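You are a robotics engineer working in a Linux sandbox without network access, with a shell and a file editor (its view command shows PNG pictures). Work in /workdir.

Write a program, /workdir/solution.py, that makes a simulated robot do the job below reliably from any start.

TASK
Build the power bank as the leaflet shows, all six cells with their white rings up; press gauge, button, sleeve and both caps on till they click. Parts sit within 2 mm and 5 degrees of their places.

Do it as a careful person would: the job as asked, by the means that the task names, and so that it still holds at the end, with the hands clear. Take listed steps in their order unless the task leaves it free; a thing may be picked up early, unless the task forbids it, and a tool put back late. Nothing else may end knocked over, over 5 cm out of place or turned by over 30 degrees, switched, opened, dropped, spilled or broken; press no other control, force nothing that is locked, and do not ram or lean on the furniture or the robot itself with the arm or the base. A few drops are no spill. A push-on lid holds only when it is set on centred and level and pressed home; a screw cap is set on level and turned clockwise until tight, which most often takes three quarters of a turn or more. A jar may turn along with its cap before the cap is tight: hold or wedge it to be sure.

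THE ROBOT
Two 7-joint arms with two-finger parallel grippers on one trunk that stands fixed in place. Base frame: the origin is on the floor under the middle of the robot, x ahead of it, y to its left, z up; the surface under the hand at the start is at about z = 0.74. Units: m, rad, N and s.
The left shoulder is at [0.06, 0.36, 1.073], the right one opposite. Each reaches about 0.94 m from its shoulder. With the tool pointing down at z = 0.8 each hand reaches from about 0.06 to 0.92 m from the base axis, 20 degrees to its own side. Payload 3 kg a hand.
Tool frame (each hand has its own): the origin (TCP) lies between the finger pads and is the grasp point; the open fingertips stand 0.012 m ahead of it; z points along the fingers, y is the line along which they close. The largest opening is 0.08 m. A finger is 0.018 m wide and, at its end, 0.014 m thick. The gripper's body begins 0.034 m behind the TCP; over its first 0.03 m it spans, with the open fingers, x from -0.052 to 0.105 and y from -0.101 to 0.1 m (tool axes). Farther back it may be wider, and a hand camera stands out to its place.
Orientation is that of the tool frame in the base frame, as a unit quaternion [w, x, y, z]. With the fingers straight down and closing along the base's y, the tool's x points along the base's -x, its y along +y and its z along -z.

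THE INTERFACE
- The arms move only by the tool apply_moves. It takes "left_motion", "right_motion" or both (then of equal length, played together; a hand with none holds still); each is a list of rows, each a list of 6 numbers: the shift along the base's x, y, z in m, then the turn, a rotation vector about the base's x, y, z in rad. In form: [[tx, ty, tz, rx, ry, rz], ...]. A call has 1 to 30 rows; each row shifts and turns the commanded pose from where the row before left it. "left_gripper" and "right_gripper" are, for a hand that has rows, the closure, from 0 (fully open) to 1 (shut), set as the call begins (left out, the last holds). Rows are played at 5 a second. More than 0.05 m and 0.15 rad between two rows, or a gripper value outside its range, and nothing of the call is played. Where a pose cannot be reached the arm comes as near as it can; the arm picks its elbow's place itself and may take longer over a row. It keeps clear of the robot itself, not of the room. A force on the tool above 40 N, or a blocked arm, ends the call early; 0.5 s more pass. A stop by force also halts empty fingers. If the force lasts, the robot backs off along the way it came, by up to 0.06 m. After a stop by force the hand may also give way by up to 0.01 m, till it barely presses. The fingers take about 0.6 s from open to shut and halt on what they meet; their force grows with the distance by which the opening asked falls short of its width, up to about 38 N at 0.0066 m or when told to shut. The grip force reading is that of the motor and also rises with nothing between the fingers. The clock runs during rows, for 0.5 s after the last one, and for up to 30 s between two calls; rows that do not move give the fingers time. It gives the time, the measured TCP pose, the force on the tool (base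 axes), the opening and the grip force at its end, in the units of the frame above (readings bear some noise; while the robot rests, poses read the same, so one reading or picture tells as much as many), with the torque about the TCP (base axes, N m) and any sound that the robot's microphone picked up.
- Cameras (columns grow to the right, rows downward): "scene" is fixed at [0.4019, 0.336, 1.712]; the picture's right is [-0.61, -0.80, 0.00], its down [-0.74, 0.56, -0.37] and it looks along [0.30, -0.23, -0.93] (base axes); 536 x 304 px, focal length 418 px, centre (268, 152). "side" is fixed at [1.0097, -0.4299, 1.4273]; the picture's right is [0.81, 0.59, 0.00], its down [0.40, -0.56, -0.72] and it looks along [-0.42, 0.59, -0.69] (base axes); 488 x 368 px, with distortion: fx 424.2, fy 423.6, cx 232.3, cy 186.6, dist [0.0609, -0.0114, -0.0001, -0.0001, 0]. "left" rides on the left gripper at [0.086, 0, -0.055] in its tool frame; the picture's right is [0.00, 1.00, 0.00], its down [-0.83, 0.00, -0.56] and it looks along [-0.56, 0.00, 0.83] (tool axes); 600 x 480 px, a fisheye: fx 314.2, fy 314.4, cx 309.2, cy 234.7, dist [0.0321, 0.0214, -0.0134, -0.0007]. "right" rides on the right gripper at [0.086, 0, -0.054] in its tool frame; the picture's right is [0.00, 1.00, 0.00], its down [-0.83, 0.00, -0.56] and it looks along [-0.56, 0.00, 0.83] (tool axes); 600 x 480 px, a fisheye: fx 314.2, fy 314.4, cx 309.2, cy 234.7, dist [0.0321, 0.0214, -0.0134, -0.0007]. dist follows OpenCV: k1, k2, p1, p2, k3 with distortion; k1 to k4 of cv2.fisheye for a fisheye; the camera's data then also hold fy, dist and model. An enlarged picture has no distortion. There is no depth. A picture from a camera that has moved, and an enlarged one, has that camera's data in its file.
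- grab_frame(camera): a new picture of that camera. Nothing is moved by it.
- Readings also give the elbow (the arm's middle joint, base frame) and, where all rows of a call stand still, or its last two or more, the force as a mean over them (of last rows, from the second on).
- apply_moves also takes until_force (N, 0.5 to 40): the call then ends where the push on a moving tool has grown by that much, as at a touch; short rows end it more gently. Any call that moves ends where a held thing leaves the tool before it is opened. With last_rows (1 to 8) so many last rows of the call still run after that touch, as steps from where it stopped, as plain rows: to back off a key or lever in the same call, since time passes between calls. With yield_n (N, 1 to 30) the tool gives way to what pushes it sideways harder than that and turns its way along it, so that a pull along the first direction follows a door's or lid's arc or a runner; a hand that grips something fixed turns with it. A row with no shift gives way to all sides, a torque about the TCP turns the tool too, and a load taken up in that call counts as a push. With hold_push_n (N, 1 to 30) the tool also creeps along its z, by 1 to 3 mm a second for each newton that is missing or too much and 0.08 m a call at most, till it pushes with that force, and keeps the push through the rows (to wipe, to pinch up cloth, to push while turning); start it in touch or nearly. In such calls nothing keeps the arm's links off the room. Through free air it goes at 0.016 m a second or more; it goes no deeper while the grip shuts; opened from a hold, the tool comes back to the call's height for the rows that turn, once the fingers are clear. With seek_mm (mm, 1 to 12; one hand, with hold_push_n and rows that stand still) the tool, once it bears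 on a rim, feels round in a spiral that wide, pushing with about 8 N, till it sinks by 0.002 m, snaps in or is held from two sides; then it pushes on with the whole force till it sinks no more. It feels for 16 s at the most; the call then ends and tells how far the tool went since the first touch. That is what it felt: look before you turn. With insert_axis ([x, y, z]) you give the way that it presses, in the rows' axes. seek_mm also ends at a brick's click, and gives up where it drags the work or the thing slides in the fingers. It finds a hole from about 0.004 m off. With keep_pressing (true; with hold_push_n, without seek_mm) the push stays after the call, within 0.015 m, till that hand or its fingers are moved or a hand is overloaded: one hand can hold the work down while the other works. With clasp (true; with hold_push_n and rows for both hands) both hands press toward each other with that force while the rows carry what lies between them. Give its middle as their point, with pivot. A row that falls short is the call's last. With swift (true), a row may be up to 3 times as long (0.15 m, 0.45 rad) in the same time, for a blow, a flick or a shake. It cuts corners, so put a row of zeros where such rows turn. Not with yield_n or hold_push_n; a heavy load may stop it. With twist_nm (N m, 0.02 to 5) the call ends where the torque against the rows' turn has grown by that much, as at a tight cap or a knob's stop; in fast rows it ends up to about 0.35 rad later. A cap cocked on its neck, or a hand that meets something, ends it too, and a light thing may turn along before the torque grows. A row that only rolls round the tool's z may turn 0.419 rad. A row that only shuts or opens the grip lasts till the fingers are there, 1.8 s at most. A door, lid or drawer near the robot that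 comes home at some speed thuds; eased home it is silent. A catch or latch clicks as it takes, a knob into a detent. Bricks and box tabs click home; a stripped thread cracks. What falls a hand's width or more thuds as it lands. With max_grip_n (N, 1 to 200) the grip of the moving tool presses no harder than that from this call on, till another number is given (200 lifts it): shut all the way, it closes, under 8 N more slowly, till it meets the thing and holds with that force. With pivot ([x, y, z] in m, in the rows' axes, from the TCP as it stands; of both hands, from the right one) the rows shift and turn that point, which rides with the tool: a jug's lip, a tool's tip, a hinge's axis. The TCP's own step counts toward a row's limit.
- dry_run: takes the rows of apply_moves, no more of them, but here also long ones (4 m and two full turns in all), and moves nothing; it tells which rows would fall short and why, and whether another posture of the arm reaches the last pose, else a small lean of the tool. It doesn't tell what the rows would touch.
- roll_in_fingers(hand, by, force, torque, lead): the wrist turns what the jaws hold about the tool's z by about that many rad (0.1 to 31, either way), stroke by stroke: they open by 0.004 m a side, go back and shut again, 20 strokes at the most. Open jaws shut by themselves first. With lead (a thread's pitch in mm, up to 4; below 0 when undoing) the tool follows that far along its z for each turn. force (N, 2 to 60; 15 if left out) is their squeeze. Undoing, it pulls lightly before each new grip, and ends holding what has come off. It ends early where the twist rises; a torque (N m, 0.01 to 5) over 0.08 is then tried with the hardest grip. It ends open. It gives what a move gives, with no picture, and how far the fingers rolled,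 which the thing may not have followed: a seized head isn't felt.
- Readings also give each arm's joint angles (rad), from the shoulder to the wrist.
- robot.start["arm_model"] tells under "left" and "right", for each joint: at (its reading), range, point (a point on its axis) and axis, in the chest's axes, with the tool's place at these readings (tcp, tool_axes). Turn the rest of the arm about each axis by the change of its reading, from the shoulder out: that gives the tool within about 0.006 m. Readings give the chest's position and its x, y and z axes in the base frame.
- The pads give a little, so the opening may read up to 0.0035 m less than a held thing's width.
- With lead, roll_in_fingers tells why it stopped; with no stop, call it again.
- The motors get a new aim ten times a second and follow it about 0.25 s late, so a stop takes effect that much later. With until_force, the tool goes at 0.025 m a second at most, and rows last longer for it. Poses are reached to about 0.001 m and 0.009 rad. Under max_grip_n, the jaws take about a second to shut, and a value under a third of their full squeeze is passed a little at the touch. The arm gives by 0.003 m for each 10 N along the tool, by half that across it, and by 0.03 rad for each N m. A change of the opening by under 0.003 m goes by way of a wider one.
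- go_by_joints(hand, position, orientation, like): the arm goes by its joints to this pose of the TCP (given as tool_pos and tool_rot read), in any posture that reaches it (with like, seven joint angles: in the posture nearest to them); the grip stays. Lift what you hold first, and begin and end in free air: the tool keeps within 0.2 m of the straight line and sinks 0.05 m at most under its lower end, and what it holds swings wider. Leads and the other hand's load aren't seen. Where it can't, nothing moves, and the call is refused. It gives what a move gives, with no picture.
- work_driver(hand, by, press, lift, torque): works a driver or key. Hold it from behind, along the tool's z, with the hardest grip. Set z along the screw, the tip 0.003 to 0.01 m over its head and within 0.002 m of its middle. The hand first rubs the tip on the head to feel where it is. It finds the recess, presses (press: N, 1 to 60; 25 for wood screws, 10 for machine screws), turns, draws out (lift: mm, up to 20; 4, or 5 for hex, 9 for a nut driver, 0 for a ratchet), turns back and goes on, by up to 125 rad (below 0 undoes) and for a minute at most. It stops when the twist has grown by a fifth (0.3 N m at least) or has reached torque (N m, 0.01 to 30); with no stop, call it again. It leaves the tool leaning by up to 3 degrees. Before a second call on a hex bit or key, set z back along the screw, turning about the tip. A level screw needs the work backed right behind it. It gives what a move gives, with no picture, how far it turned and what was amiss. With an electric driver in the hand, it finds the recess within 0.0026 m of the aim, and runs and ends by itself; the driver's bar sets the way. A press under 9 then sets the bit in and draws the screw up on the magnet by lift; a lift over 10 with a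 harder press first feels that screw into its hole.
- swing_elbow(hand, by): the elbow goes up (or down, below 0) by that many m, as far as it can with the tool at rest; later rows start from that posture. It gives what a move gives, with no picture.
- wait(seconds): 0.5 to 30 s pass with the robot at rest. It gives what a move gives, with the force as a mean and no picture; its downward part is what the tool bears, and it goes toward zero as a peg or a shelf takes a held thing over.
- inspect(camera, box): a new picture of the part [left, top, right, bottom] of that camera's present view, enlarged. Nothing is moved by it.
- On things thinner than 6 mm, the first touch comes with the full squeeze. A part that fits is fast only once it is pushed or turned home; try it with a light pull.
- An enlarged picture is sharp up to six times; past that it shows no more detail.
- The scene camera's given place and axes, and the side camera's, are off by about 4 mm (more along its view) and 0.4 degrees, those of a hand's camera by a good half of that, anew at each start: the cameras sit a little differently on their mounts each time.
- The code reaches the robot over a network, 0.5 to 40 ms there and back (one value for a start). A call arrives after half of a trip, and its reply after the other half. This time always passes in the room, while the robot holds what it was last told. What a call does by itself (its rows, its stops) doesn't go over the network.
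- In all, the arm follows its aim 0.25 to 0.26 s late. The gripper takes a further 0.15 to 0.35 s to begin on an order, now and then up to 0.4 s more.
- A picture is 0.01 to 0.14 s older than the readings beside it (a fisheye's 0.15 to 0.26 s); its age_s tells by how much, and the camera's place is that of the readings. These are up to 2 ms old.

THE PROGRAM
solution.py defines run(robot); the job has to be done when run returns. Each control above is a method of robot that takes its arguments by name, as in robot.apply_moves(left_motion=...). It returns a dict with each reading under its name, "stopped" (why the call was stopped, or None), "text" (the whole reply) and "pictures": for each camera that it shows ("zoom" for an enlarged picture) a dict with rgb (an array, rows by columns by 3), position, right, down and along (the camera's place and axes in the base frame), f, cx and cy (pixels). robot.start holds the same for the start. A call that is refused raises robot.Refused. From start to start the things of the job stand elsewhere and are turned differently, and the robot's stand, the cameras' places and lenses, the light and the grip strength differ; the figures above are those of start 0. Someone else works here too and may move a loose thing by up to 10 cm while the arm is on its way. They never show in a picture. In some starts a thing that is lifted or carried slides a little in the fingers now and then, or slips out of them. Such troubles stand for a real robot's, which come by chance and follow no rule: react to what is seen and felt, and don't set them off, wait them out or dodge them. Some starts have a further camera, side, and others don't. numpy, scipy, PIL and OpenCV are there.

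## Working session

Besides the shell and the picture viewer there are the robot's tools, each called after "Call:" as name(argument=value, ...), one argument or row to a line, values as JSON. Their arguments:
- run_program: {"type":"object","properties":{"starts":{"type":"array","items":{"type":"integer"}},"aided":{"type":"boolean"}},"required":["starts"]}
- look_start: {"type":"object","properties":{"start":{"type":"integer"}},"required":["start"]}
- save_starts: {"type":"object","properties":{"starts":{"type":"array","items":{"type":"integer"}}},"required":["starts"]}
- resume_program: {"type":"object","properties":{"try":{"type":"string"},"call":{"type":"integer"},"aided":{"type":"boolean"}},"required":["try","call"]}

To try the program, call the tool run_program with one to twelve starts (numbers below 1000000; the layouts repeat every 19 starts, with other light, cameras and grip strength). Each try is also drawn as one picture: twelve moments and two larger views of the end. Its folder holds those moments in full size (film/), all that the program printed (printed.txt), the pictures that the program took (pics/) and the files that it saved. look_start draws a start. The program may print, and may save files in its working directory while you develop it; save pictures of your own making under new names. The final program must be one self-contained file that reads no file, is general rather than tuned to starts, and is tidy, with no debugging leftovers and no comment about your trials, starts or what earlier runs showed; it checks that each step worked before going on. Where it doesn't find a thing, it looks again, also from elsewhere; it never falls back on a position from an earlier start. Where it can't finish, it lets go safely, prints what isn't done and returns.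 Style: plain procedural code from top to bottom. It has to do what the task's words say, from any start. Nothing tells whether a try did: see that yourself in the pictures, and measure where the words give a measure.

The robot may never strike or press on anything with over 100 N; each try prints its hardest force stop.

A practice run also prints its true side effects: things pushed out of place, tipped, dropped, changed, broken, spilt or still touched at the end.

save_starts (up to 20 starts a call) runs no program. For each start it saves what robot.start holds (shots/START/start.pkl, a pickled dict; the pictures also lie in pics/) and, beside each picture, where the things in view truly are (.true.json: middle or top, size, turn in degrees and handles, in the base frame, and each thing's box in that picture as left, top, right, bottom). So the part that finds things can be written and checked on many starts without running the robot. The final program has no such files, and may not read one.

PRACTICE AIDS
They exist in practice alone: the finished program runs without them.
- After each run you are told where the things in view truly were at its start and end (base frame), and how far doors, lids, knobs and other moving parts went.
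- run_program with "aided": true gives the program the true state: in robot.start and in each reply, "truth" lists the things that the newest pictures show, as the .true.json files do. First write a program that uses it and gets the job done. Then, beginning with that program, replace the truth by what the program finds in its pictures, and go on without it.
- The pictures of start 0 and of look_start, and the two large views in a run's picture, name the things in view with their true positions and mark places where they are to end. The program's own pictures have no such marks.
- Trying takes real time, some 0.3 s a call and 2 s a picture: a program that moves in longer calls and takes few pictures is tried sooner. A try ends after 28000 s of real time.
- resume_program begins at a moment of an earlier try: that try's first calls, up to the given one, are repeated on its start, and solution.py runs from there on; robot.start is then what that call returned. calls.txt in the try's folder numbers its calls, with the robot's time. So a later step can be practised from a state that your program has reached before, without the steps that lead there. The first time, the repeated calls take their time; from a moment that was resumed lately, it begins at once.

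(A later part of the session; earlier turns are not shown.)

```bash
cd /workdir; cat src/p3*
```

```text
# ---------------------------------------------------------------- the arms

SHOULDER = {"left": np.array([0.06, 0.36, 1.073]), "right": np.array([0.06, -0.36, 1.073])}
SIDE = {"left": 1.0, "right": -1.0}
HOME = {hand: pose([0.40, SIDE[hand] * 0.45, 1.02], DOWN) for hand in HANDS}
UPPER_ARM, FOREARM, WRIST_OFFSET, WRIST_RADIUS = 0.3266, 0.3928, 0.088, 0.06
EASY_POSTURE = [0.0, -0.57, -0.2, 2.75, -0.15, 0.95, -0.15]
STILL = [0.0] * 6


def other(hand):
    return "right" if hand == "left" else "left"


def reading(hand, name):
    return np.array(STATE["reply"][f"{hand}_{name}"])


def tool(hand):
    w, x, y, z = reading(hand, "tool_rot")
    return pose(reading(hand, "tool_pos"), Rotation.from_quat([x, y, z, w]).as_matrix())


def arm_shape(hand, frames):
    """For tool poses: the place of the flange, that of the wrist, and the direction of the forearm."""
    along = frames[..., :3, 2]
    wrist = flange = frames[..., :3, 3] - 0.207 * along
    for _ in range(5):
        span = wrist - SHOULDER[hand]
        distance, out = norm(span), unit(span)
        cosine = (FOREARM ** 2 + distance ** 2 - UPPER_ARM ** 2) / (2 * FOREARM * distance)
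        dip = (np.arccos(np.clip(cosine, -1, 1)) + 0.2116)[..., None]
        forearm = out * np.cos(dip) - unit(UP - out * out[..., 2:]) * np.sin(dip)
        wrist = flange - WRIST_OFFSET * unit(forearm - along * np.sum(forearm * along, -1, keepdims=True))
    return flange, wrist, forearm


def strain(hand, frames):
    """How hard tool poses are for an arm: under 1 where it is at ease, infinite where they are out of its reach."""
    flange, wrist, forearm = arm_shape(hand, frames)
    along, ahead, across = frames[..., :3, 2], -frames[..., :3, 0], flange - wrist
    roll = wrapped(0.785 - SIDE[hand] * np.arctan2(np.sum(np.cross(across, ahead) * along, -1), np.sum(across * ahead, -1)))
    distance, bend = norm(wrist - SHOULDER[hand]), np.sum(forearm * along, -1)
    effort = 1.5 * (np.abs(roll) > 2.62) + (bend > 0.97) + (distance > 0.714) + 15 * np.maximum(distance - 0.66, 0)
    return np.where((distance < 0.719) & (distance > 0.3), effort, np.inf)


def wrist_points(hand, frames):
    """For tool poses: where the middles of the wrist and of the forearm's end may be, whichever way the wrist bends."""
    flange, wrist, forearm = arm_shape(hand, frames)
    along, out = frames[..., :3, 2], unit((flange - SHOULDER[hand]) * [1, 1, 0])
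    across = out - (along - UP) * np.sum(out * along, -1, keepdims=True) / (1 - along[..., 2:])
    return np.stack([flange, wrist, wrist - 0.1 * forearm, flange - WRIST_OFFSET * across], -2)


def tool_angles(hand, frame):
    """The tool's lean from straight down, and its yaw counted the way the last joint has to turn."""
    lean = swing(-UP, frame[:3, 2])
    level = turn(-lean) @ frame[:3, :3] @ DOWN
    out = frame[:3, 3] - SHOULDER[hand]
    middle = np.arctan2(out[1], out[0]) - SIDE[hand] * 0.785
    return lean, middle + wrapped(np.arctan2(level[1, 0], level[0, 0]) - middle)


def between(hand, start, goal, stride=0.04, twist=0.14):
    """Tool poses that lead from one pose to another, the last one included."""
    (lean0, yaw0), (lean1, yaw1) = tool_angles(hand, start), tool_angles(hand, goal)
    shift = goal[:3, 3] - start[:3, 3]
    count = int(np.ceil(max(norm(shift) / stride, (abs(yaw1 - yaw0) + norm(lean1 - lean0)) / twist, 1)))
    return [pose(start[:3, 3] + part * shift,
                 turn(lean0 + part * (lean1 - lean0)) @ yawed(yaw0 + part * (yaw1 - yaw0)) @ DOWN)
            for part in np.arange(1, count + 1) / count]


def rows_through(start, frames):
    rows = []
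    for frame in frames:
        rows.append(np.r_[frame[:3, 3] - start[:3, 3], rotvec(frame[:3, :3] @ start[:3, :3].T)])
        start = frame
    return rows


def note(reply):
    """Keeps the readings of a reply, and counts the joints that have snapped together and not popped apart."""
    sounds = " ".join(line for line in reply["text"].splitlines() if "heard" in line)
    STATE["clicks"] += sounds.count("snap") - sounds.count("pop")
    if "left_tool_pos" in reply:
        STATE["reply"] = reply
    return reply


def reaches(hand, goals):
    """Whether the arm can go through these poses from where it is."""
    frames = [STATE["aim"][hand]]
    for goal in goals:
        frames += between(hand, frames[-1], goal, 0.2, 0.7)
    rows = [row.tolist() for row in rows_through(frames[0], frames[1:])][:30]
    return "fall short" not in STATE["robot"].dry_run(**{f"{hand}_motion": rows})["text"]


def send(hand, rows, opening=None, **options):
    """Plays rows, and keeps track of the pose that the arm was last told to take and of what it holds."""
    if opening is not None:
        options[f"{hand}_gripper"] = float(np.clip(1 - opening / 0.08, 0, 1))
    options[f"{hand}_motion"] = [[float(value) for value in row] for row in rows]
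    reply = note(STATE["robot"].apply_moves(**options))
    now, aims = tool(hand), [STATE["aim"][hand]]
    for row in np.repeat(np.array(rows) / 10, 10, 0):
        aims.append(pose(aims[-1][:3, 3] + row[:3], turn(row[3:]) @ aims[-1][:3, :3]))
    aim = min(aims[::-1], key=lambda each: norm(each[:3, 3] - now[:3, 3])) if reply["stopped"] else aims[-1]
    shift, twist = now[:3, 3] - aim[:3, 3], rotvec(now[:3, :3] @ aim[:3, :3].T)
    weight = 1.0 if norm(shift) > 2.5 * MM or norm(twist) > 0.03 else 0.25
    if not reply["stopped"] and norm(reading(hand, "contact_force")) > 6:
        weight = 0.0
    STATE["aim"][hand] = pose(aim[:3, 3] + weight * shift, turn(weight * twist) @ aim[:3, :3])
    held = STATE["held"]
    if held and held["hand"] == hand:
        held["thing"]["pose"] = now @ held["grip"]
        if reading(hand, "finger_gap") < max(held["width"] - 6 * MM, held["width"] / 4):
            STATE.update(held=None, unsure=True)
            raise Trouble(f"the {held['thing']['name']} is not between the fingers")
    return reply["stopped"]


def play(hand, rows, opening=None, **options):
    """Plays any number of rows, up to a stop, and tells what stopped them."""
    for first in range(0, len(rows), 30):
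        stopped = send(hand, rows[first:first + 30], opening if first == 0 else None, **options)
        if stopped:
            return stopped
    return None


def is_at(hand, goal, distance=3 * MM, angle=0.03):
    miss = inverse(goal) @ tool(hand)
    return norm(miss[:3, 3]) < distance and norm(rotvec(miss[:3, :3])) < angle


def move(hand, legs, stride=0.04, opening=None, **options):
    """Goes through the legs, each a list of poses, with a pause after each, and checks that the tool got to the end."""
    for _ in range(3):
        rows, frames = [], [STATE["aim"][hand]]
        for leg in legs:
            frames = frames[-1:]
            for goal in leg:
                frames += between(hand, frames[-1], goal, stride)
            rows += rows_through(frames[0], frames[1:]) + [STILL]
        stopped = play(hand, rows + [STILL], opening, **options)
        if stopped:
            STATE["unsure"] = True
            raise Trouble(f"the {hand} arm was stopped: {stopped}")
        if is_at(hand, frames[-1]):
            return
        if not is_at(hand, frames[-1], 0.03, 0.2):
            break
        legs, opening = [frames[-1:]], None
    raise Trouble(f"the {hand} arm fell short")


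def settle(hand, goal, across, height):
    """Brings the tool within these distances of a pose close by, in small steps."""
    for _ in range(14):
        now = tool(hand)
        shift, twist = goal[:3, 3] - now[:3, 3], rotvec(goal[:3, :3] @ now[:3, :3].T)
        if np.abs(shift[:2]).max() < across and abs(shift[2]) < height and abs(twist[2]) < across / 0.04:
            break
        send(hand, [0.6 * np.r_[shift, twist], STILL])


def lower(hand, depth, force, stride=0.8 * MM):
    """Goes down by that much at the most, till the push has grown by that force; tells whether it has."""
    count = int(np.ceil(max(depth, 0.1 * MM) / stride))
    return bool(play(hand, [[0, 0, -max(depth, 0) / count, 0, 0, 0]] * count + [STILL] * 2, until_force=force))


def bear_down(hand, limit, floor=0.0):
    """Pushes down in small steps, giving way sideways, till a click, that force or that height of the tool."""
    clicks = STATE["clicks"]
    for _ in range(30):
        force = reading(hand, "contact_force")
        if STATE["clicks"] != clicks or force[2] > limit or tool(hand)[2, 3] < floor:
            return
        send(hand, [[*(0.1 * MM * force[:2]), -0.6 * MM, 0, 0, 0], STILL])


def is_wound(hand):
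    """Whether the arm has wound itself far round about its upper arm or its forearm."""
    return np.abs(reading(hand, "joint angles")[[0, 2, 4]]).max() > 1.8


def unwind(hand):
    """Brings an arm to its waiting place in an easy posture."""
    note(STATE["robot"].go_by_joints(hand=hand, position=HOME[hand][:3, 3].tolist(), orientation=[0, 0, 1, 0],
                                     like=EASY_POSTURE))
    STATE["aim"][hand] = tool(hand)


# ---------------------------------------------------------------- the cameras

def camera_frame(picture):
    axes = np.array([picture["right"], picture["down"], picture["along"]]).T
    return pose(picture["position"], Rotation.from_matrix(axes).as_matrix())


def lens_pixels(hand, frame, points):
    """Where points lie in the whole picture of a hand camera with the tool at that pose."""
    lens = STATE["lens"][hand]
    local = into(frame @ STATE["mount"][hand], points)
    radius = np.maximum(norm(local[:, :2]), 1e-9)
    angle = np.arctan2(radius, local[:, 2])
    if lens.get("model") == "fisheye":
        spread = angle * (1 + sum(k * angle ** (2 * i + 2) for i, k in enumerate(lens["dist"])))
    else:
        spread = np.tan(np.minimum(angle, 1.4))
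    return [lens["cx"], lens["cy"]] + lens["f"] * local[:, :2] * (spread / radius)[:, None]


def shoot(hand, points):
    """An enlarged picture of the region of these points."""
    pixels = lens_pixels(hand, tool(hand), points)
    size = STATE["lens"][hand]["rgb"].shape[1::-1]
    low, high = pixels.min(0), pixels.max(0)
    grow = np.maximum(100 - (high - low), 0) / 2
    low, high = np.maximum(low - grow, 0), np.minimum(high + grow, size)
    if (high - low).min() < 30:
        raise Trouble(f"the {hand} camera doesn't see the place")
    box = [int(value) for value in np.r_[low, high]]
    picture = note(STATE["robot"].inspect(camera=hand, box=box))["pictures"]["zoom"]
    return {"rgb": picture["rgb"], "f": picture["f"], "centre": np.array([picture["cx"], picture["cy"]]),
            "hand": hand, "gap": float(reading(hand, "finger_gap")),
            "tool": camera_frame(picture) @ inverse(STATE["given_mount"][hand])}


def look(hand, things, margin=6 * MM):
    return shoot(hand, np.vstack([corners(thing) + margin * unit(corners(thing) - middle(thing)) for thing in things]))


def begin(robot):
    STATE.clear()
    STATE.update(robot=robot, reply=robot.start, aim={}, lens={}, mount={}, given_mount={}, white={}, clicks=0,
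                 surveys=0, things=[], stack=[], held=None, hand="left", unsure=True, mistakes=[], failures=[])
    for hand in HANDS:
        picture = robot.start["pictures"].get(hand) or robot.grab_frame(camera=hand)["pictures"][hand]
        STATE["aim"][hand] = tool(hand)
        STATE["lens"][hand] = picture
        STATE["mount"][hand] = STATE["given_mount"][hand] = inverse(tool(hand)) @ camera_frame(picture)
```

```bash
cd /workdir; cat src/p6*
```

```text
# ---------------------------------------------------------------- planning how to take a thing and where to put it

def sides(width, length, height):
    return [(0, y, height, 90, width) for y in (0, -18, 18)] + [(0, 0, height, 0, length)]


# Where each part can be pinched: the point, the yaw of the fingers (0: closing along its y), and its width there.
PINCHES = {
    "foot": sides(48, 69, 7), "green": sides(44, 65, 1), "grey": sides(44, 65, 6), "red": sides(44, 65, 5),
    "yellow": sides(43, 64, 1), "top cap": sides(52.2, 73.2, 5), "sleeve": sides(52.3, 73.3, 72) + [(0, 0, 40, 90, 52.3)],
    "cell": [(0, 0, height, 0, 18.3) for height in (10, 32, 55)],
    "blue": [(0, 23, 8, 90, 15.4), (0, 23, 8, 0, 8), (0, 0, 1, 90, 43)],
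    "gauge": [(0, 0, 5, 90, 26), (0, 0, 5, 0, 12)],
    "button": [(0, 0, 5, 0, 10)],
    "dust cap": [(0, 0, 13, 90, 12), (0, 0, 13, 0, 4), (0, 0, 8, 90, 19), (0, 0, 8, 0, 12)],
}
# The tilts (degrees) at which a part can be let go: from those up to 45 it falls upright, at the others it lies.
RELEASES = {"cell": (0, 90), "sleeve": (0, 15, 90), "gauge": (0, 15, 30, 90, 118), "button": (0, 15, 28, 90, 118),
            "dust cap": (0, 7, 62, 90, 117)}
HALF_TURN = pose(rotation=yawed(np.pi))
PAD_POINTS = grid(np.arange(-8.25, 9, 1.5), [0], np.arange(-3.75, 12, 1.5)) * MM
TIGHT, ROOMY, PASSING = 3 * MM, 6 * MM, 13 * MM


def is_round(thing):
    return KINDS[thing["name"]][1] == 0


def loose_things():
    return [thing for thing in without(STATE["things"], *STATE["stack"]) if thing["name"] not in SQUARELY]


def upright_grip(x, y, tips, yaw, width, cost=0.0):
    """A grip from above: the tool's pose in the part's frame, with the fingertips at that height."""
    frame = pose(np.array([x, y, tips + 12]) * MM, yawed(np.radians(yaw)) @ DOWN)
    return {"tool": frame, "centre": frame[:3, 3], "width": width * MM, "cost": cost}


@lru_cache(maxsize=None)
def pinches_of(name):
    """All grips at a part's pinches, leaning or not, that get enough of it between the pads, grouped by their direction."""
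    shape, groups = SHAPES[name], []
    points = some(shape["cloud"], 400)
    offsets = grid(np.arange(-8, 9, 2), [0], np.arange(-14, -3, 0.75)) * MM
    for *centre, yaw, width in PINCHES[name]:
        for lean in np.arange(48) * np.pi / 24:
            rotation = yawed(np.radians(yaw)) @ turn([0, lean, 0]) @ DOWN
            places = np.array(centre) * MM + offsets @ rotation.T
            pads = places[:, None] + (PAD_POINTS + [0, (width / 2 - 0.6) * MM, 0]) @ rotation.T
            area = 2.25 * np.sum(stuff(shape, pads) > 0, 1)
            room = box_distance(gripper_boxes((width + 2) * MM), (points - places[:, None]) @ rotation).min(1)
            costs = 1.4 - np.sqrt(np.minimum(area / 150, 1)) + 20 * np.abs(offsets[:, 0]) + (width > 62) + norm(np.array(centre[:2])) / 60
            fine = (area > 8) & (room > 0.4 * MM)
            groups.append((np.array(centre) * MM, width * MM, rotation, places[fine], offsets[fine, 0], costs[fine]))
    return groups


def leaning_grips(thing, upward):
    """Grips that keep the fingers off the table, both as the thing lies and with that direction of it up.

    For each direction these are the best grip, the best that clears a tray's edge, and those set off to either side.
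    """
    ups, grips = np.array([thing["pose"][2, :3], upward]), []
    floors = (thing["shape"]["cloud"] @ ups.T).min(0)
    for centre, width, rotation, places, offsets, costs in pinches_of(thing["name"]):
        if (ups @ rotation[:, 2]).max() < -0.17 and len(places):
            tips = grid([-9, 9], np.array([-1, 1]) * (width / MM / 2 + 17), [12]) * MM @ rotation.T
            clearance = ((places[:, None] + tips) @ ups.T - floors).min(1)
            costs = costs - np.minimum(clearance.min(1) / (6 * MM), 0.4)
            choices = [(clearance.min(1) > 0.45 * MM) & (clearance[:, 0] > rise) & side
                       for rise in (0, 5.6 * MM) for side in (True, offsets < -3 * MM, offsets > 3 * MM)]
            grips += [{"tool": pose(places[best], rotation), "centre": centre, "width": width, "cost": costs[best]}
                      for best in {np.argmin(costs + 9 * ~choice) for choice in choices if choice.any()}]
    return grips


def opening_for(width, margin):
    return min(0.08, width + 2 * margin)


@lru_cache(maxsize=200)
def gripper_points(width, margin):
    """Points on the gripper, open for that width, and on the way that its fingers close; each with the room it needs."""
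    boxes, points = gripper_boxes(opening_for(width, margin)), []
    boxes[:3, 0, 1] = width / 2
    for number, (low, high) in enumerate(boxes):
        box = grid(*[np.linspace(a, b, int((b - a) / (5 * MM if number < 2 else 14 * MM)) + 2) for a, b in zip(low, high)])
        box = box[((box == low) | (box == high)).any(1)]
        room = np.full((len(box), 1), 0.35 * MM if number == 0 else 1.2 * margin)
        points += [np.c_[box, room], np.c_[box * [1, -1, 1], room]]
    return np.vstack(points)


def headroom(heights, frames, points):
    """For each tool pose, how far the points stay over the heights, beyond the room that they need."""
    if len(frames) > 400:
        return np.r_[headroom(heights, frames[:400], points), headroom(heights, frames[400:], points)]
    placed = frames[:, :3].astype(np.float32) @ np.r_[points[:, :3].T, np.ones((1, len(points)))].astype(np.float32)
    return (placed[:, 2] - points[:, 3] - heights_at(heights, placed.swapaxes(1, 2))).min(1)


def wrist_room(hand, frames, maps):
    points = wrist_points(hand, frames)
    return (points[..., 2] - WRIST_RADIUS - heights_at(maps["wrist"], points)).min(1)


def tray_corners():
    return np.vstack([corners(thing) for thing in STATE["things"] if "tray" in thing["name"]])


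def obstacles(things):
    """Maps of the heights over which the fingers, with either margin, and the wrist have to stay."""
    heights = ground(things)
    maps = {margin: widened(heights, spread) for margin, spread in ((TIGHT, TIGHT / 2), (ROOMY, ROOMY), (PASSING, PASSING))}
    heights[:ground_cells(tray_corners() - 0.07)[:, 0].min()] = 0
    return maps | dict(wrist=cv2.dilate(heights, np.ones((round(2 * WRIST_RADIUS / GROUND_PITCH) + 1,) * 2)))


def pose_costs(hand, frames, width, maps):
    """How awkward each tool pose is, infinite where it is out of reach or the gripper would hit something.

    Also gives the margin by which the fingers may open there.
    """
    costs = np.maximum(strain(hand, frames), strain(hand, frames + pose([0, 0, 0.07]) - np.eye(4)))
    fine, margins = np.isfinite(costs) & (wrist_room(hand, frames, maps) > 0), np.zeros(len(frames))
    sight = np.c_[np.linspace([25, 0, -3], [86, 0, -70], 8) * MM, np.zeros(8)]
    for margin, extra in ((TIGHT, sight[:0]), (ROOMY, sight)):
        for points in (gripper_points(width, margin)[::23], np.vstack([gripper_points(width, margin), extra])):
            fine[fine] = headroom(maps[margin], frames[fine], points) > 0
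        margins[fine] = margin
    outward = unit((frames[:, :3, 3] - SHOULDER[hand]) * [1, 1, 0])
    costs += 3 * (1 + frames[:, 2, 2]) + (margins < ROOMY) + 0.1 * np.sum(frames[:, :3, 0] * outward, 1)
    for failed_hand, failed, weight in STATE["failures"]:
        alike = (norm(frames[:, :3, 3] - failed[:3, 3]) < 0.02) & (np.sum(frames[:, :3, :3] * failed[:3, :3], (1, 2)) > 2.8)
        costs += weight * alike * (hand == failed_hand)
    return np.where(margins > 0, costs, np.inf), margins


def picks(thing, grips, maps, twists=(0,)):
    """The ways to take a thing with one of the grips, the best first.

    The fingers may come down turned against a standing thing: by one of the twists, or by any angle if it is round.
    """
    standing, found = abs(thing["pose"][2, 2]) > 0.95, []
    angles = np.array([0] if not standing else np.arange(24) * np.pi / 12 if is_round(thing) else twists)
    askew, turns = (angles != 0) & (not is_round(thing)), np.array([pose(rotation=yawed(angle)) for angle in angles])
    for width in {grip["width"] for grip in grips}:
        group = [dict(grip, tool=grip["tool"] @ flip) for grip in grips if grip["width"] == width for flip in (np.eye(4), HALF_TURN)]
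        axes = [pose(grip["centre"] * (not is_round(thing))) for grip in group]
        spins = np.array([axis @ turns @ inverse(axis) for axis in axes])
        frames = thing["pose"] @ spins @ np.array([grip["tool"] for grip in group])[:, None]
        for hand in HANDS:
            costs, margins = [each.reshape(len(group), -1) for each in pose_costs(hand, frames.reshape(-1, 4, 4), width, maps)]
            costs[:, askew] += np.where((margins[:, askew] == ROOMY) & (width < 0.06), 1.5, np.inf)
            found += [{"thing": thing, "hand": hand, "grip": grip, "spin": spins[row, best], "margin": margins[row, best],
                       "cost": costs[row, best] + grip["cost"] + 0.2 * (hand != STATE["hand"])}
                      for row, (grip, best) in enumerate(zip(group, costs.argmin(1))) if np.isfinite(costs[row, best])]
    return sorted(found, key=lambda pick: pick["cost"])


def transfers(ways, goals, goal_costs, maps):
    """The ways to take a thing, each completed by those of the goals that it can be brought to, the best first."""
    plans = []
    for pick in ways:
        if len(plans) < 150 and len(goals):
            costs, margins = pose_costs(pick["hand"], goals @ pick["grip"]["tool"], pick["grip"]["width"], maps)
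            costs += goal_costs + pick["cost"]
            plans += [dict(pick, goal=goals[best], put_margin=margins[best], cost=costs[best])
                      for best in np.argsort(costs)[:10] if np.isfinite(costs[best])]
    return sorted(plans, key=lambda plan: plan["cost"])


def member(name):
    return next(thing for thing in STATE["stack"] if thing["name"] == name)


def insertions(step, thing, things, base=None):
    """The ways to take a thing from where it lies straight to its seat."""
    if tilt_of(thing["pose"]) > 0.35 or "seats" not in step:
        return []
    base, others = base or member(step["base"]), without(things, thing)
    goals = base["pose"] @ step["seats"]
    if thing["name"] == "top cap":
        goals = goals[goals[:, :3, 1] @ member("blue")["pose"][:3, 1] > 0]
    plans = transfers(picks(thing, step["grips"], obstacles(others)), goals, 0, obstacles(without(others, *STATE["stack"])))
    return [dict(plan, seat=inverse(base["pose"]) @ plan["goal"]) for plan in plans]


def distances_from(mask):
    return cv2.distanceTransform((~mask).astype(np.uint8), cv2.DIST_L2, 5) * GROUND_PITCH


def free_places(thing, upward, things, keep_from):
    """Poses, with that direction of the thing up, on free and flat places that both arms reach well; and their costs."""
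    heights, lying = ground(without(things, thing)), resting(thing["name"], turn(swing(upward, UP)), 0)
    outline = np.vstack([cloud(lying)[::3], corners(lying) + 5 * MM * unit(corners(lying) * [1, 1, 0])]) * [1, 1, 0]
    hull = cv2.convexHull(ground_cells(tray_corners())[:, ::-1].astype(np.int32))
    area = cv2.fillConvexPoly(np.zeros(GROUND_SIZE, np.uint8), hull, 1)
    free = distances_from((widened(heights, GROUND_PITCH) > heights + MM) | (heights > TABLE_Z + 6 * MM) | (area == 0))
    places = (grid(*map(np.arange, GROUND_SIZE)).reshape(*GROUND_SIZE, 2) + 0.5) * GROUND_PITCH + GROUND_LOW
    reach = np.maximum(*[norm(places - SHOULDER[hand][:2]) for hand in HANDS])
    costs = 12 * np.maximum(reach - 0.72, 0) + 15 * np.maximum(norm(outline).max() + 0.025 - free, 0) \
        + 10 * np.maximum(0.125 - distances_from(heights > TABLE_Z + 0.035), 0)
    for point, distance in keep_from + [(place, 0.05) for name, place in STATE["mistakes"] if name == "place"]:
        costs += 60 * np.maximum(distance - norm(places - point[:2]), 0)
    costs[free < np.ptp(outline[:, :2], axis=0).min() / 2] = np.inf
    goals, goal_costs = [], []
    for number in range(24):
        cell = np.unravel_index(costs.argmin(), GROUND_SIZE)
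        for yaw in (np.arange(12) + number % 2 / 2) * np.pi / 6 if np.isfinite(costs[cell]) and len(goals) < 100 else []:
            frame = pose([*places[cell], heights[cell]], yawed(yaw))
            if np.ptp(heights_at(heights, out_of(frame, outline))) < MM:
                goals.append(frame @ lying["pose"])
                goal_costs.append(costs[cell])
        costs[norm(places - places[cell]) < 0.03 + len(goals) * 0.4 * MM] = np.inf
    return np.array(goals), np.array(goal_costs)


def releases(thing):
    return RELEASES.get(thing["name"], (0, 15, 30, 45))[:None if tilt_of(thing["pose"]) > 0.15 else 1]


def stagings(thing, things, tilt, keep_from):
    """The ways to set a thing down on a free place with that tilt (degrees), the best first."""
    up, plans, maps = thing["pose"][2, :3], [], obstacles(without(things, thing))
    for way in [unit(up * [1, 1, 0])] if up[2] > -0.94 or not tilt else np.vstack([np.eye(3)[:2], -np.eye(3)[:2]]):
        upward = np.sin(np.radians(tilt)) * way + np.cos(np.radians(tilt)) * UP
        ways = picks(thing, leaning_grips(thing, upward), maps, (0, -0.3, 0.3))
        plans += transfers(ways, *free_places(thing, upward, things, keep_from), maps) if ways else []
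    return sorted(plans, key=lambda plan: plan["cost"])


def settled(thing, frame):
    """The thing as it comes to rest when it is let go in that pose."""
    thing = dict(thing, pose=frame)
    if tilt_of(frame) > 0.8:
        return thing
    return dict(thing, pose=pose([*middle(thing)[:2], cloud(thing)[:, 2].min()], yawed(yaw_of(frame))))


def distinct(plans, weight):
    """The first of these plans for each goal; a turn counts with that weight against a shift."""
    kept = []
    for plan in plans:
        if all(norm(((plan["goal"] - each["goal"]) * [weight, weight, weight, 1]).ravel()) > 0.03 for each in kept):
            kept.append(plan)
    return kept


def step_nearer(step, thing, things, tilts):
    """A transfer to a free place after which the thing can go to its seat, or at least lies nearer to upright."""
    others, now = without(things, thing), np.degrees(tilt_of(thing["pose"]))
    keep_from = room_for_later_parts(things) if "next" in step else []
    for tilt in tilts:
        plans = distinct(stagings(thing, things, tilt, keep_from), 0.1)[:12]
        for plan in plans:
            later = settled(thing, plan["goal"])
            if tilt > 45:
                leads_on = tilt < now - 20 or step_nearer(step, later, others, [each for each in tilts if each < tilt - 20])
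            elif "next" in step:
                leads_on = plan["cost"] < plans[0]["cost"] + 1.5 and any(
                    insertions(step["next"], each, others, later) for each in others if each["name"] == step["next"]["name"])
            else:
                leads_on = insertions(step, later, others)
            if leads_on:
                return plan
        if plans and tilt <= 45 and "next" in step:
            return plans[0]
    return None


def points_over(upper, lower):
    points = cloud(upper)
    over = (stuff(lower["shape"], into(lower["pose"], points[:, None] - np.arange(1, 60)[:, None] * 0.8 * MM * UP)) > 0).any(1)
    return np.sum(over & (points[:, 2] > heights_at(ground([lower]), points) - MM))


def is_covered(thing, things):
    """Whether another loose thing lies on or over this one."""
    return any(points_over(each, thing) > max(12, points_over(thing, each))
               for each in without(things, thing, *STATE["stack"]) if each["name"] not in SQUARELY
               and norm(middle(each) - middle(thing)) < each["shape"]["radius"] + thing["shape"]["radius"])


def room_for_later_parts(things):
    """Places, each with a distance, from which the power bank has to keep for the hand to get at the later parts."""
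    places = [(middle(thing), 0.09) for thing in things if thing["name"] not in (*SQUARELY, "foot", "green", "grey", "cell")]
    return places + [(out_of(thing["pose"], np.array([0, y, 0])), distance) for thing in things if thing["name"] == "yellow"
                     for y, distance in ((-0.075, 0.095), (-0.04, 0.1), (0, 0.115), (0.04, 0.1), (0.075, 0.095))]


def plan_among(step, targets, things):
    """The best next transfer of one of the targets, if these were all the things: to its seat, or else nearer to that."""
    targets = [thing for thing in targets if not is_covered(thing, things)]
    seatings = [plan for thing in targets for plan in insertions(step, thing, things)[:1]]
    for thing in sorted(targets, key=lambda each: -tilt_of(each["pose"])):
        tilts = releases(thing) if not seatings else [0] if tilt_of(thing["pose"]) > 0.35 else []
        plan = step_nearer(step, thing, things, tilts)
        if plan:
            return plan
    return min(seatings, key=lambda plan: plan["cost"] - 0.5 * ("views" in plan["thing"]), default=None)


def clearing(step, targets):
    """A transfer of a thing that is in the way of the targets or of their seat, to where it no longer is; or None."""
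    things, places = STATE["things"], np.array([middle(thing) for thing in targets + STATE["stack"][:1]])
    in_the_way = sorted(without(loose_things(), targets[0]),
                        key=lambda thing: norm(places - middle(thing)).min() - 2 * cloud(thing)[:, 2].max())[:6]
    if not plan_among(step, targets, without(things, *in_the_way)):
        return None
    for thing in in_the_way[::-1]:
        if len(in_the_way) > 1 and plan_among(step, targets, without(things, *without(in_the_way, thing))):
            in_the_way = without(in_the_way, thing)
    for thing in [each for each in in_the_way if not is_covered(each, things)]:
        keep_from = [(place, 0.11 + thing["shape"]["radius"]) for place in places]
        for tilt in releases(thing):
            for plan in distinct(stagings(thing, things, tilt, keep_from), 0.01)[:4]:
                if plan_among(step, targets, without(things, *in_the_way) + [settled(thing, plan["goal"])]):
                    return plan
    return None


def next_transfer(step, targets):
    """The next transfer for a step: of one of the targets, or else of a thing that is in the way; or None."""
    for thing in loose_things():
        if is_round(thing) and abs(thing["pose"][2, 2]) <= 0.95:
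            thing["pose"] = thing["pose"] @ pose(rotation=yawed(np.arctan2(thing["pose"][2, 1], thing["pose"][2, 0])))
        if thing["name"] == "sleeve" and thing["pose"][2, 2] < -0.5:
            thing["pose"] = turned_over(thing, (180, 0, 0))
    return plan_among(step, targets, STATE["things"]) or clearing(step, targets)
```

```bash
cd /workdir; cat src/p7*
```

```text
# ---------------------------------------------------------------- moving things

def things_at_rest():
    return without(STATE["things"], STATE["held"] and STATE["held"]["thing"])


def carried_points(hand, opening):
    """Points on the gripper and on what it holds, each with the room that it needs on the way."""
    gap, held = float(reading(hand, "finger_gap")), STATE["held"]
    points = gripper_points(min(gap, opening or gap), abs(gap - (opening or gap)) / 2)[:, :3]
    if held:
        points = np.vstack([points, out_of(held["grip"], held["thing"]["shape"]["cloud"])])
    return np.c_[points, np.full(len(points), 14 * MM)]


def shortfall(hand, frames, opening=None):
    """How much higher each of these tool poses has to be for the arm, with what it holds, to pass over everything."""
    maps = obstacles(things_at_rest())
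    return -np.minimum(headroom(maps[PASSING], frames, carried_points(hand, opening)), wrist_room(hand, frames, maps))


def travel(hand, goal, opening=None):
    """Goes to a pose, no higher than is needed to pass over everything; with a load it goes slowly and keeps low."""
    start, loaded = STATE["aim"][hand], bool(STATE["held"])
    frames = np.array([start] + between(hand, start, goal, 0.02, 0.12))
    if loaded:
        frames[:, 2, 3] = min(start[2, 3], goal[2, 3])
    needed = maximum_filter1d(frames[:, 2, 3] + shortfall(hand, frames, opening), 5)
    needed = np.minimum(np.maximum.accumulate(needed), np.maximum.accumulate(needed[::-1])[::-1])
    frames[:, 2, 3] = np.maximum(frames[:, 2, 3], needed)
    if loaded and start[2, 3] > frames[0, 2, 3]:
        frames[:4, 2, 3] = np.maximum(frames[:4, 2, 3], start[2, 3] - 0.02 * np.arange(len(frames[:4])))
    if frames[0, 2, 3] > start[2, 3] + MM:
        move(hand, [[frames[0]]], 0.025)
    descends = frames[-1, 2, 3] > goal[2, 3] + MM
    across = list(frames[1:] if loaded else frames[:0:-2][::-1])
    move(hand, [across] if descends and loaded else [across, [goal]], 0.03 if loaded else 0.045, opening)
    if descends and loaded:
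        move(hand, [[goal]], 5 * MM, until_force=6)


def go_home(hand):
    """Takes an arm back to its waiting place, and into its usual posture."""
    if not is_at(hand, HOME[hand], 0.02, 0.2):
        try:
            travel(hand, HOME[hand])
        except Trouble:
            play(hand, [[0, 0, 0.02, 0, 0, 0]] * int(max(1.0 - tool(hand)[2, 3], 0.02) / 0.02))
    if is_wound(hand) or not is_at(hand, HOME[hand], 0.02, 0.2):
        unwind(hand)


def use(hand):
    """Sends the other arm out of the way, and brings this one into its usual posture if it is far from that."""
    go_home(other(hand))
    if is_wound(hand):
        go_home(hand)
    STATE["hand"] = hand


def viewpoint(hand, thing, rotations, slants):
    """The first tool pose in easy reach from which the camera sees the thing at one of these slants, or None."""
    frames = np.array([pose(middle(thing) + rotation @ ((0.135 + 1.2 * thing["shape"]["radius"]) * np.array(
        [np.sin(slant), 0, -np.cos(slant)]) - STATE["mount"][hand][:3, 3]), rotation) for rotation in rotations for slant in slants])
    rises = np.maximum(shortfall(hand, frames), 0)
    frames[:, 2, 3] += rises
    return next(iter(frames[(rises < 0.1) & (strain(hand, frames) < 1)]), None)


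def go_over(hand, thing, frame, opening=None):
    """Goes where the camera looks down on the thing, with the tool turned as in that pose."""
    goal = viewpoint(hand, thing, [frame[:3, :3]], (0.2, 0.3, 0.4, 0.5, 0.1))
    travel(hand, shifted(frame, 0.07 * UP) if goal is None else goal, opening)


def grip_frame(plan):
    return plan["thing"]["pose"] @ plan["spin"] @ plan["grip"]["tool"]


def examine(hand, thing):
    """Looks closely at a thing, from where the hand is and if need be from the side, and corrects its pose."""
    things, views, before = STATE["things"], [look(hand, [thing], 14 * MM)], middle(thing)
    score = locate(thing, views, (7, 4, 2, 1), things, NEAR)
    if not thing["flat"] or tilt_of(thing["pose"]) > 0.1 or score < 0.5 or thing["name"] == "dust cap":
        lean, yaw = tool_angles(hand, tool(hand))
        aside = viewpoint(hand, thing, [turn(lean) @ yawed(yaw + twist) @ DOWN for twist in (1.3, -1.3, 0.7, -0.7)], (0.55, 0.7))
        if aside is not None:
            travel(hand, aside)
            views.append(look(hand, [thing], 14 * MM))
        score = locate(thing, views, (7, 4, 2, 1), things)
    if thing["shape"]["radius"] < 0.02 and (score < 0.6 or not thing["flat"]):
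        place = np.r_[middle(thing)[:2], 0]
        floor = heights_at(ground([each for each in things if "tray" in each["name"]]), place)
        choose_pose(thing, [shifted(resting(thing["name"], yawed(yaw) @ turn(np.radians([*rest, 0])), floor)["pose"], place)
                            for rest in KINDS[thing["name"]][3] for yaw in np.arange(12) * np.pi / 6], views, (5, 2.5, 1), things)
        score = locate(thing, views, (2, 1), things)
    tell_sides(thing, views, (2, 1), things)
    if score < 0.3:
        STATE["unsure"] = True
        STATE["mistakes"].append((thing["name"], before))
        raise Trouble(f"the {thing['name']} is not where it was")
    thing["views"] = views


def examine_anyhow(thing):
    """Looks closely at a thing with the nearer hand, turned in any way that suits the arm."""
    hand = min(HANDS, key=lambda each: norm(middle(thing) - SHOULDER[each]))
    use(hand)
    out = unit((middle(thing) - SHOULDER[hand]) * [1, 1, 0])
    goal = viewpoint(hand, thing, [turn(np.cross(out, UP) * lean) @ yawed(np.arctan2(out[1], out[0]) + twist) @ DOWN
                                   for lean in (0, 0.3, 0.6) for twist in (0, -0.7, 0.7)], (0.3, 0.5))
    if goal is None:
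        raise Trouble(f"the {thing['name']} is out of reach")
    travel(hand, goal)
    examine(hand, thing)


def approach_way(frame):
    """The most upright direction along which open fingers leave a grip."""
    return unit(UP - frame[:3, 1] * frame[2, 1])


def take(plan):
    """Grips the thing of a plan and lifts it a little."""
    hand, thing, width = plan["hand"], plan["thing"], plan["grip"]["width"]
    frame = grip_frame(plan)
    hover = max(cloud(thing)[:, 2].max() - frame[2, 3] + 22 * MM, 10 * MM)
    travel(hand, shifted(frame, hover * approach_way(frame)), opening_for(width, plan["margin"]))
    views, close = thing.pop("views"), look(hand, [thing])
    locate(thing, views + [close], (3, 1.5, 0.8), STATE["things"], NEAR)
    if refine([thing], [close], (1.5, 0.8), STATE["things"], STEADY) < 0.25:
        STATE["unsure"] = True
        raise Trouble(f"the {thing['name']} has moved")
    frame = grip_frame(plan)
    thin = thing["name"] in ("green", "yellow") or headroom(ground(without(STATE["things"], thing)), frame[None],
                                                            gripper_points(width, 0))[0] < 0.8 * MM
    move(hand, [[shifted(frame, hover * approach_way(frame))], [shifted(frame, MM * UP)]], 5 * MM, until_force=6)
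    settle(hand, frame, 0.7 * MM, (0.3 if thin else 0.6) * MM)
    send(hand, [STILL] * 5, opening=0)
    gap = float(reading(hand, "finger_gap"))
    if not max(width - 4.5 * MM, MM) < gap < np.ptp(into(frame, cloud(thing))[:, 1]) + 2 * MM:
        send(hand, [STILL] * 4, opening=opening_for(width, plan["margin"]))
        STATE["unsure"] = True
        raise Trouble(f"the fingers missed the {thing['name']}")
    off = inverse(tool(hand)) @ frame
    grip = pose(off[:3, 3] * [1, 0, 1], turn(rotvec(off[:3, :3]) * [0, 1, 0])) @ inverse(plan["grip"]["tool"])
    STATE["held"] = {"hand": hand, "thing": thing, "grip": grip, "width": max(width, gap), "up": frame[2, :3]}
    move(hand, [[shifted(STATE["aim"][hand], 12 * MM * UP)]], 6 * MM)


def check_grip(view, radii):
    """Finds how the held thing sits in the fingers: as it did, unless the view clearly shows that it has slid."""
    held, frame = STATE["held"], view["tool"]
    kept, slid = [dict(held["thing"], pose=frame @ held["grip"]) for _ in range(2)]
    others, slack = things_at_rest(), IN_GRIP * np.repeat([1, min(1, kept["shape"]["radius"] / 0.04) ** 2], 3)
    kept_score = refine([kept], [view], radii, others, slack, frame[:3, :3])
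    slid_score = refine([slid], [view], (7, 4, *radii), others, SLID, frame[:3, :3], tries=150)
    has_slid = kept_score < 0.8 * slid_score and (slid_score - kept_score) * np.sqrt(slid["marks"]) > 2.2
    held["thing"]["pose"] = (slid if has_slid else kept)["pose"]
    held["grip"] = inverse(frame) @ held["thing"]["pose"]


def let_go(hand, margin):
    """Opens the fingers by that margin and draws them back."""
    held, STATE["held"] = STATE["held"], None
    send(hand, [STILL] * 5, opening=opening_for(held["width"], margin))
    frame = tool(hand)
    rise = max(cloud(held["thing"])[:, 2].max() - frame[2, 3] + 22 * MM, 10 * MM)
    move(hand, [[shifted(frame, rise * approach_way(frame))]], 0.01)


def set_down(goal, margin):
    """Sets the held thing down in that pose on the table."""
    held = STATE["held"]
    hand, thing = held["hand"], held["thing"]
    travel(hand, shifted(goal @ inverse(held["grip"]), 0.02 * UP))
    check_grip(look(hand, [thing], 10 * MM), (2, 1, 0.5))
    frame = goal @ inverse(held["grip"])
    move(hand, [[shifted(frame, 0.02 * UP)], [shifted(frame, 4 * MM * UP)]], 4 * MM, until_force=4)
    lower(hand, 7 * MM, 2.5)
    if tool(hand)[2, 3] > frame[2, 3] + 2.5 * MM:
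        STATE["mistakes"].append(("place", goal[:3, 3]))
        raise Trouble(f"something is in the way of the {thing['name']}")
    thing["pose"] = shifted(goal, (tool(hand) - frame)[:3, 3] * [1, 1, 0])
    let_go(hand, margin)
    thing["pose"] = settled(thing, thing["pose"])["pose"]


# ---------------------------------------------------------------- putting parts together

def fit_stack(names, views, radii, slack):
    """Fits the named members of the stack to the views; the others move along."""
    group = [thing for thing in STATE["stack"] if names is None or thing["name"] in names]
    before = group[0]["pose"]
    score = refine(group, views, radii, STATE["things"], slack, tries=80)
    for thing in without(STATE["stack"], *group):
        thing["pose"] = group[0]["pose"] @ inverse(before) @ thing["pose"]
    return score


def aim(step, plan):
    """Brings the held part close over its seat, looks at both, and gives the tool's pose with the part seated."""
    hand, thing, held, base = plan["hand"], plan["thing"], STATE["held"], member(step["base"])
    go_over(hand, base, base["pose"] @ plan["seat"] @ inverse(held["grip"]))
    check_grip(look(hand, [thing], 10 * MM), (2, 1, 0.5, 0.3))
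    slid = held["grip"] @ plan["grip"]["tool"]
    if norm(slid[:3, 3]) > step["leeway"] or norm(rotvec(slid[:3, :3])) > 0.2:
        raise Trouble(f"the {thing['name']} has slid in the fingers")
    if fit_stack(None, [look(hand, STATE["stack"], 10 * MM)], (7, 4, 2, 1), LEVEL) < 0.3:
        STATE["unsure"] = True
        raise Trouble("the power bank is not where it was")
    seated = base["pose"] @ plan["seat"] @ inverse(held["grip"])
    travel(hand, shifted(seated, (step["clear"] + 7 * MM) * UP))
    for height in sorted({step["clear"], step["mouth"]}, reverse=True):
        move(hand, [[shifted(seated, (height + 7 * MM) * UP)]], 5 * MM, until_force=5)
        view = look(hand, [thing, *[each for each in STATE["stack"] if each["name"] in step["guides"]]])
        check_grip(view, (1.5, 0.7, 0.3))
        fit_stack(step["guides"], [view], (2, 1.2, 0.7, 0.3), STEADY)
        seated = base["pose"] @ plan["seat"] @ inverse(held["grip"])
    return seated


def feel_in(step, hand, seated):
    """Touches down at one likely spot after another till the part sinks into its seat."""
    spots, clicks, left = grid(np.arange(-30, 31), np.arange(-30, 31)) * 0.1 * MM, STATE["clicks"], step["mouth"]
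    belief = np.exp(-0.5 * (norm(spots) / (0.6 * MM)) ** 2) + 0.01 * np.exp(-norm(spots) / MM)
    for _ in range(22):
        spot = spots[np.argmax(cv2.GaussianBlur(belief.reshape(61, 61), (0, 0), 4))]
        start, top = STATE["aim"][hand], shifted(seated, [*spot, min(left, step["mouth"]) + 2 * MM])
        send(hand, rows_through(start, [shifted(start, max(top[2, 3] - start[2, 3], 0) * UP), top, top]))
        lower(hand, tool(hand)[2, 3] - seated[2, 3] + 1.7 * MM - step["rest"], 4)
        left = tool(hand)[2, 3] - seated[2, 3]
        if STATE["clicks"] == clicks and left < step["mouth"] - 0.8 * MM and (step["clicks"] or left > step["rest"] + 0.8 * MM):
            bear_down(hand, step["push"], seated[2, 3] + step["rest"])
            left = tool(hand)[2, 3] - seated[2, 3]
        if STATE["clicks"] > clicks or left < min(step["rest"] + 1.3 * MM, step["mouth"] - 0.8 * MM):
            return
        belief *= 1 - 0.8 * np.exp(-0.5 * (norm(spots - (tool(hand) - seated)[:2, 3]) / (0.35 * MM)) ** 2)
    move(hand, [[shifted(seated, (step["clear"] + 7 * MM) * UP)]], 5 * MM)
    raise Trouble(f"the {step['name']} doesn't go in")


def over_part(hand, goal, tips, yaws):
    """The tool pose nearest to the present one with the fingertips at that height (mm) over a part's seat."""
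    frames = [goal @ upright_grip(0, 0, tips, yaw, 0)["tool"] for yaw in yaws]
    return max(frames, key=lambda frame: frame[:3, 0] @ tool(hand)[:3, 0] + 3 * (strain(hand, frame) < 1))


def press_home(hand, thing, goal, force):
    """Presses on the middle of a part with the fingertips, up to that force or till it clicks."""
    frame = over_part(hand, goal, thing["shape"]["height"] / MM, (0, 180) if thing["name"] == "top cap" else (90, 270))
    travel(hand, shifted(frame, 0.015 * UP), 0.035 if thing["name"] in ("grey", "red", "blue", "sleeve") else 0.0)
    if lower(hand, 0.018, 3, 1.5 * MM) and tool(hand)[2, 3] < frame[2, 3] + 7 * MM:
        bear_down(hand, force)
    move(hand, [[shifted(frame, 0.02 * UP)]], 0.01)


def square_up(hand, thing, goal, height):
    """Closes the fingers, just over the foot's rim, on a board that has caught on it, one way and then the other."""
    for yaws, half in zip(((90, 270), (0, 180)), thing["shape"]["half"]):
        frame = over_part(hand, goal, height / MM + 0.4, yaws)
        travel(hand, shifted(frame, 0.012 * UP), 2 * half + 10 * MM)
        move(hand, [[shifted(frame, MM * UP)]], 4 * MM, until_force=4)
        settle(hand, frame, 0.25 * MM, 0.25 * MM)
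        send(hand, [STILL] * 5, opening=2 * half - 1.5 * MM)
        send(hand, [STILL] * 5, opening=2 * half + 10 * MM)
        move(hand, [[shifted(frame, 0.015 * UP)]], 0.01)


def sits_right(step, plan):
    """Looks at a part from two places and tells whether it sits in its seat."""
    hand, thing, base = plan["hand"], plan["thing"], member(step["base"])
    views = [look(hand, [thing, base])]
    go_over(hand, thing, tool(hand), None if reading(hand, "finger_gap") > 5 * MM else 0.04)
    views.append(look(hand, [thing, base]))
    thing["pose"] = base["pose"] @ plan["seat"]
    STATE["stack"].append(thing)
    fit_stack(None, views, (3, 1.5, 0.8), (1.5 * MM, 1.5 * MM, *LEVEL[2:5], 0.03))
    STATE["stack"].pop()
    goal, free = thing["pose"], dict(thing)
    seated_score = refine([thing], views, (1.5, 0.8, 0.6), STATE["things"], STEADY)
    free_score = refine([free], views, (7, 4, 1.5, 0.8, 0.6), without(STATE["things"], thing), ASKEW, tries=150)
    rise = np.max(corners(free)[:, 2] - corners(thing)[:, 2])
    if seated_score > 0.2 and (seated_score > 0.8 * free_score or (rise < 1.8 * MM and norm(middle(free) - middle(thing)) < 2 * MM)):
        return True
    thing["pose"] = free["pose"] if free_score > 0.2 else goal
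    return False


def insert(step, plan):
    """Puts the held part into its seat, presses it home if it has to click, and checks it."""
    hand, thing = plan["hand"], plan["thing"]
    joined = [each for each in STATE["stack"] if each["step"].get("clicks")]
    seated, wanted = aim(step, plan), len(joined) + step["clicks"]
    if step["rest"] < step["mouth"]:
        feel_in(step, hand, seated)
    else:
        seated[2, 3] = corners(member(step["base"]))[:, 2].max() + 12.6 * MM
        move(hand, [[shifted(seated, MM * UP)]], 3 * MM, until_force=4)
        settle(hand, seated, 0.25 * MM, 0.45 * MM)
    let_go(hand, TIGHT if thing["name"] == "cell" else ROOMY)
    for attempt in range(3):
        goal = member(step["base"])["pose"] @ plan["seat"]
        if attempt and step["rest"] >= step["mouth"]:
            square_up(hand, thing, goal, step["mouth"])
        elif attempt or STATE["clicks"] < wanted:
            press_home(hand, thing, goal, (15 if step["clicks"] else 7) + 3 * attempt)
        for each in joined[:-3:-1] if attempt else []:
            if STATE["clicks"] < wanted:
                press_home(hand, each, each["pose"], 15 + 3 * attempt)
        right, clicked = sits_right(step, plan), step["clicks"] and STATE["clicks"] >= wanted
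        if right and (clicked or not step["clicks"]) or attempt == 2 and (right or clicked):
            if STATE["clicks"] < wanted:
                print(f"The {thing['name']} is pressed home, but a click is missing.")
            STATE["clicks"] = wanted
            thing.update(step=step, pose=thing["pose"] if right else member(step["base"])["pose"] @ plan["seat"])
            STATE["stack"].append(thing)
            return
    raise Trouble(f"the {thing['name']} doesn't sit right")
```

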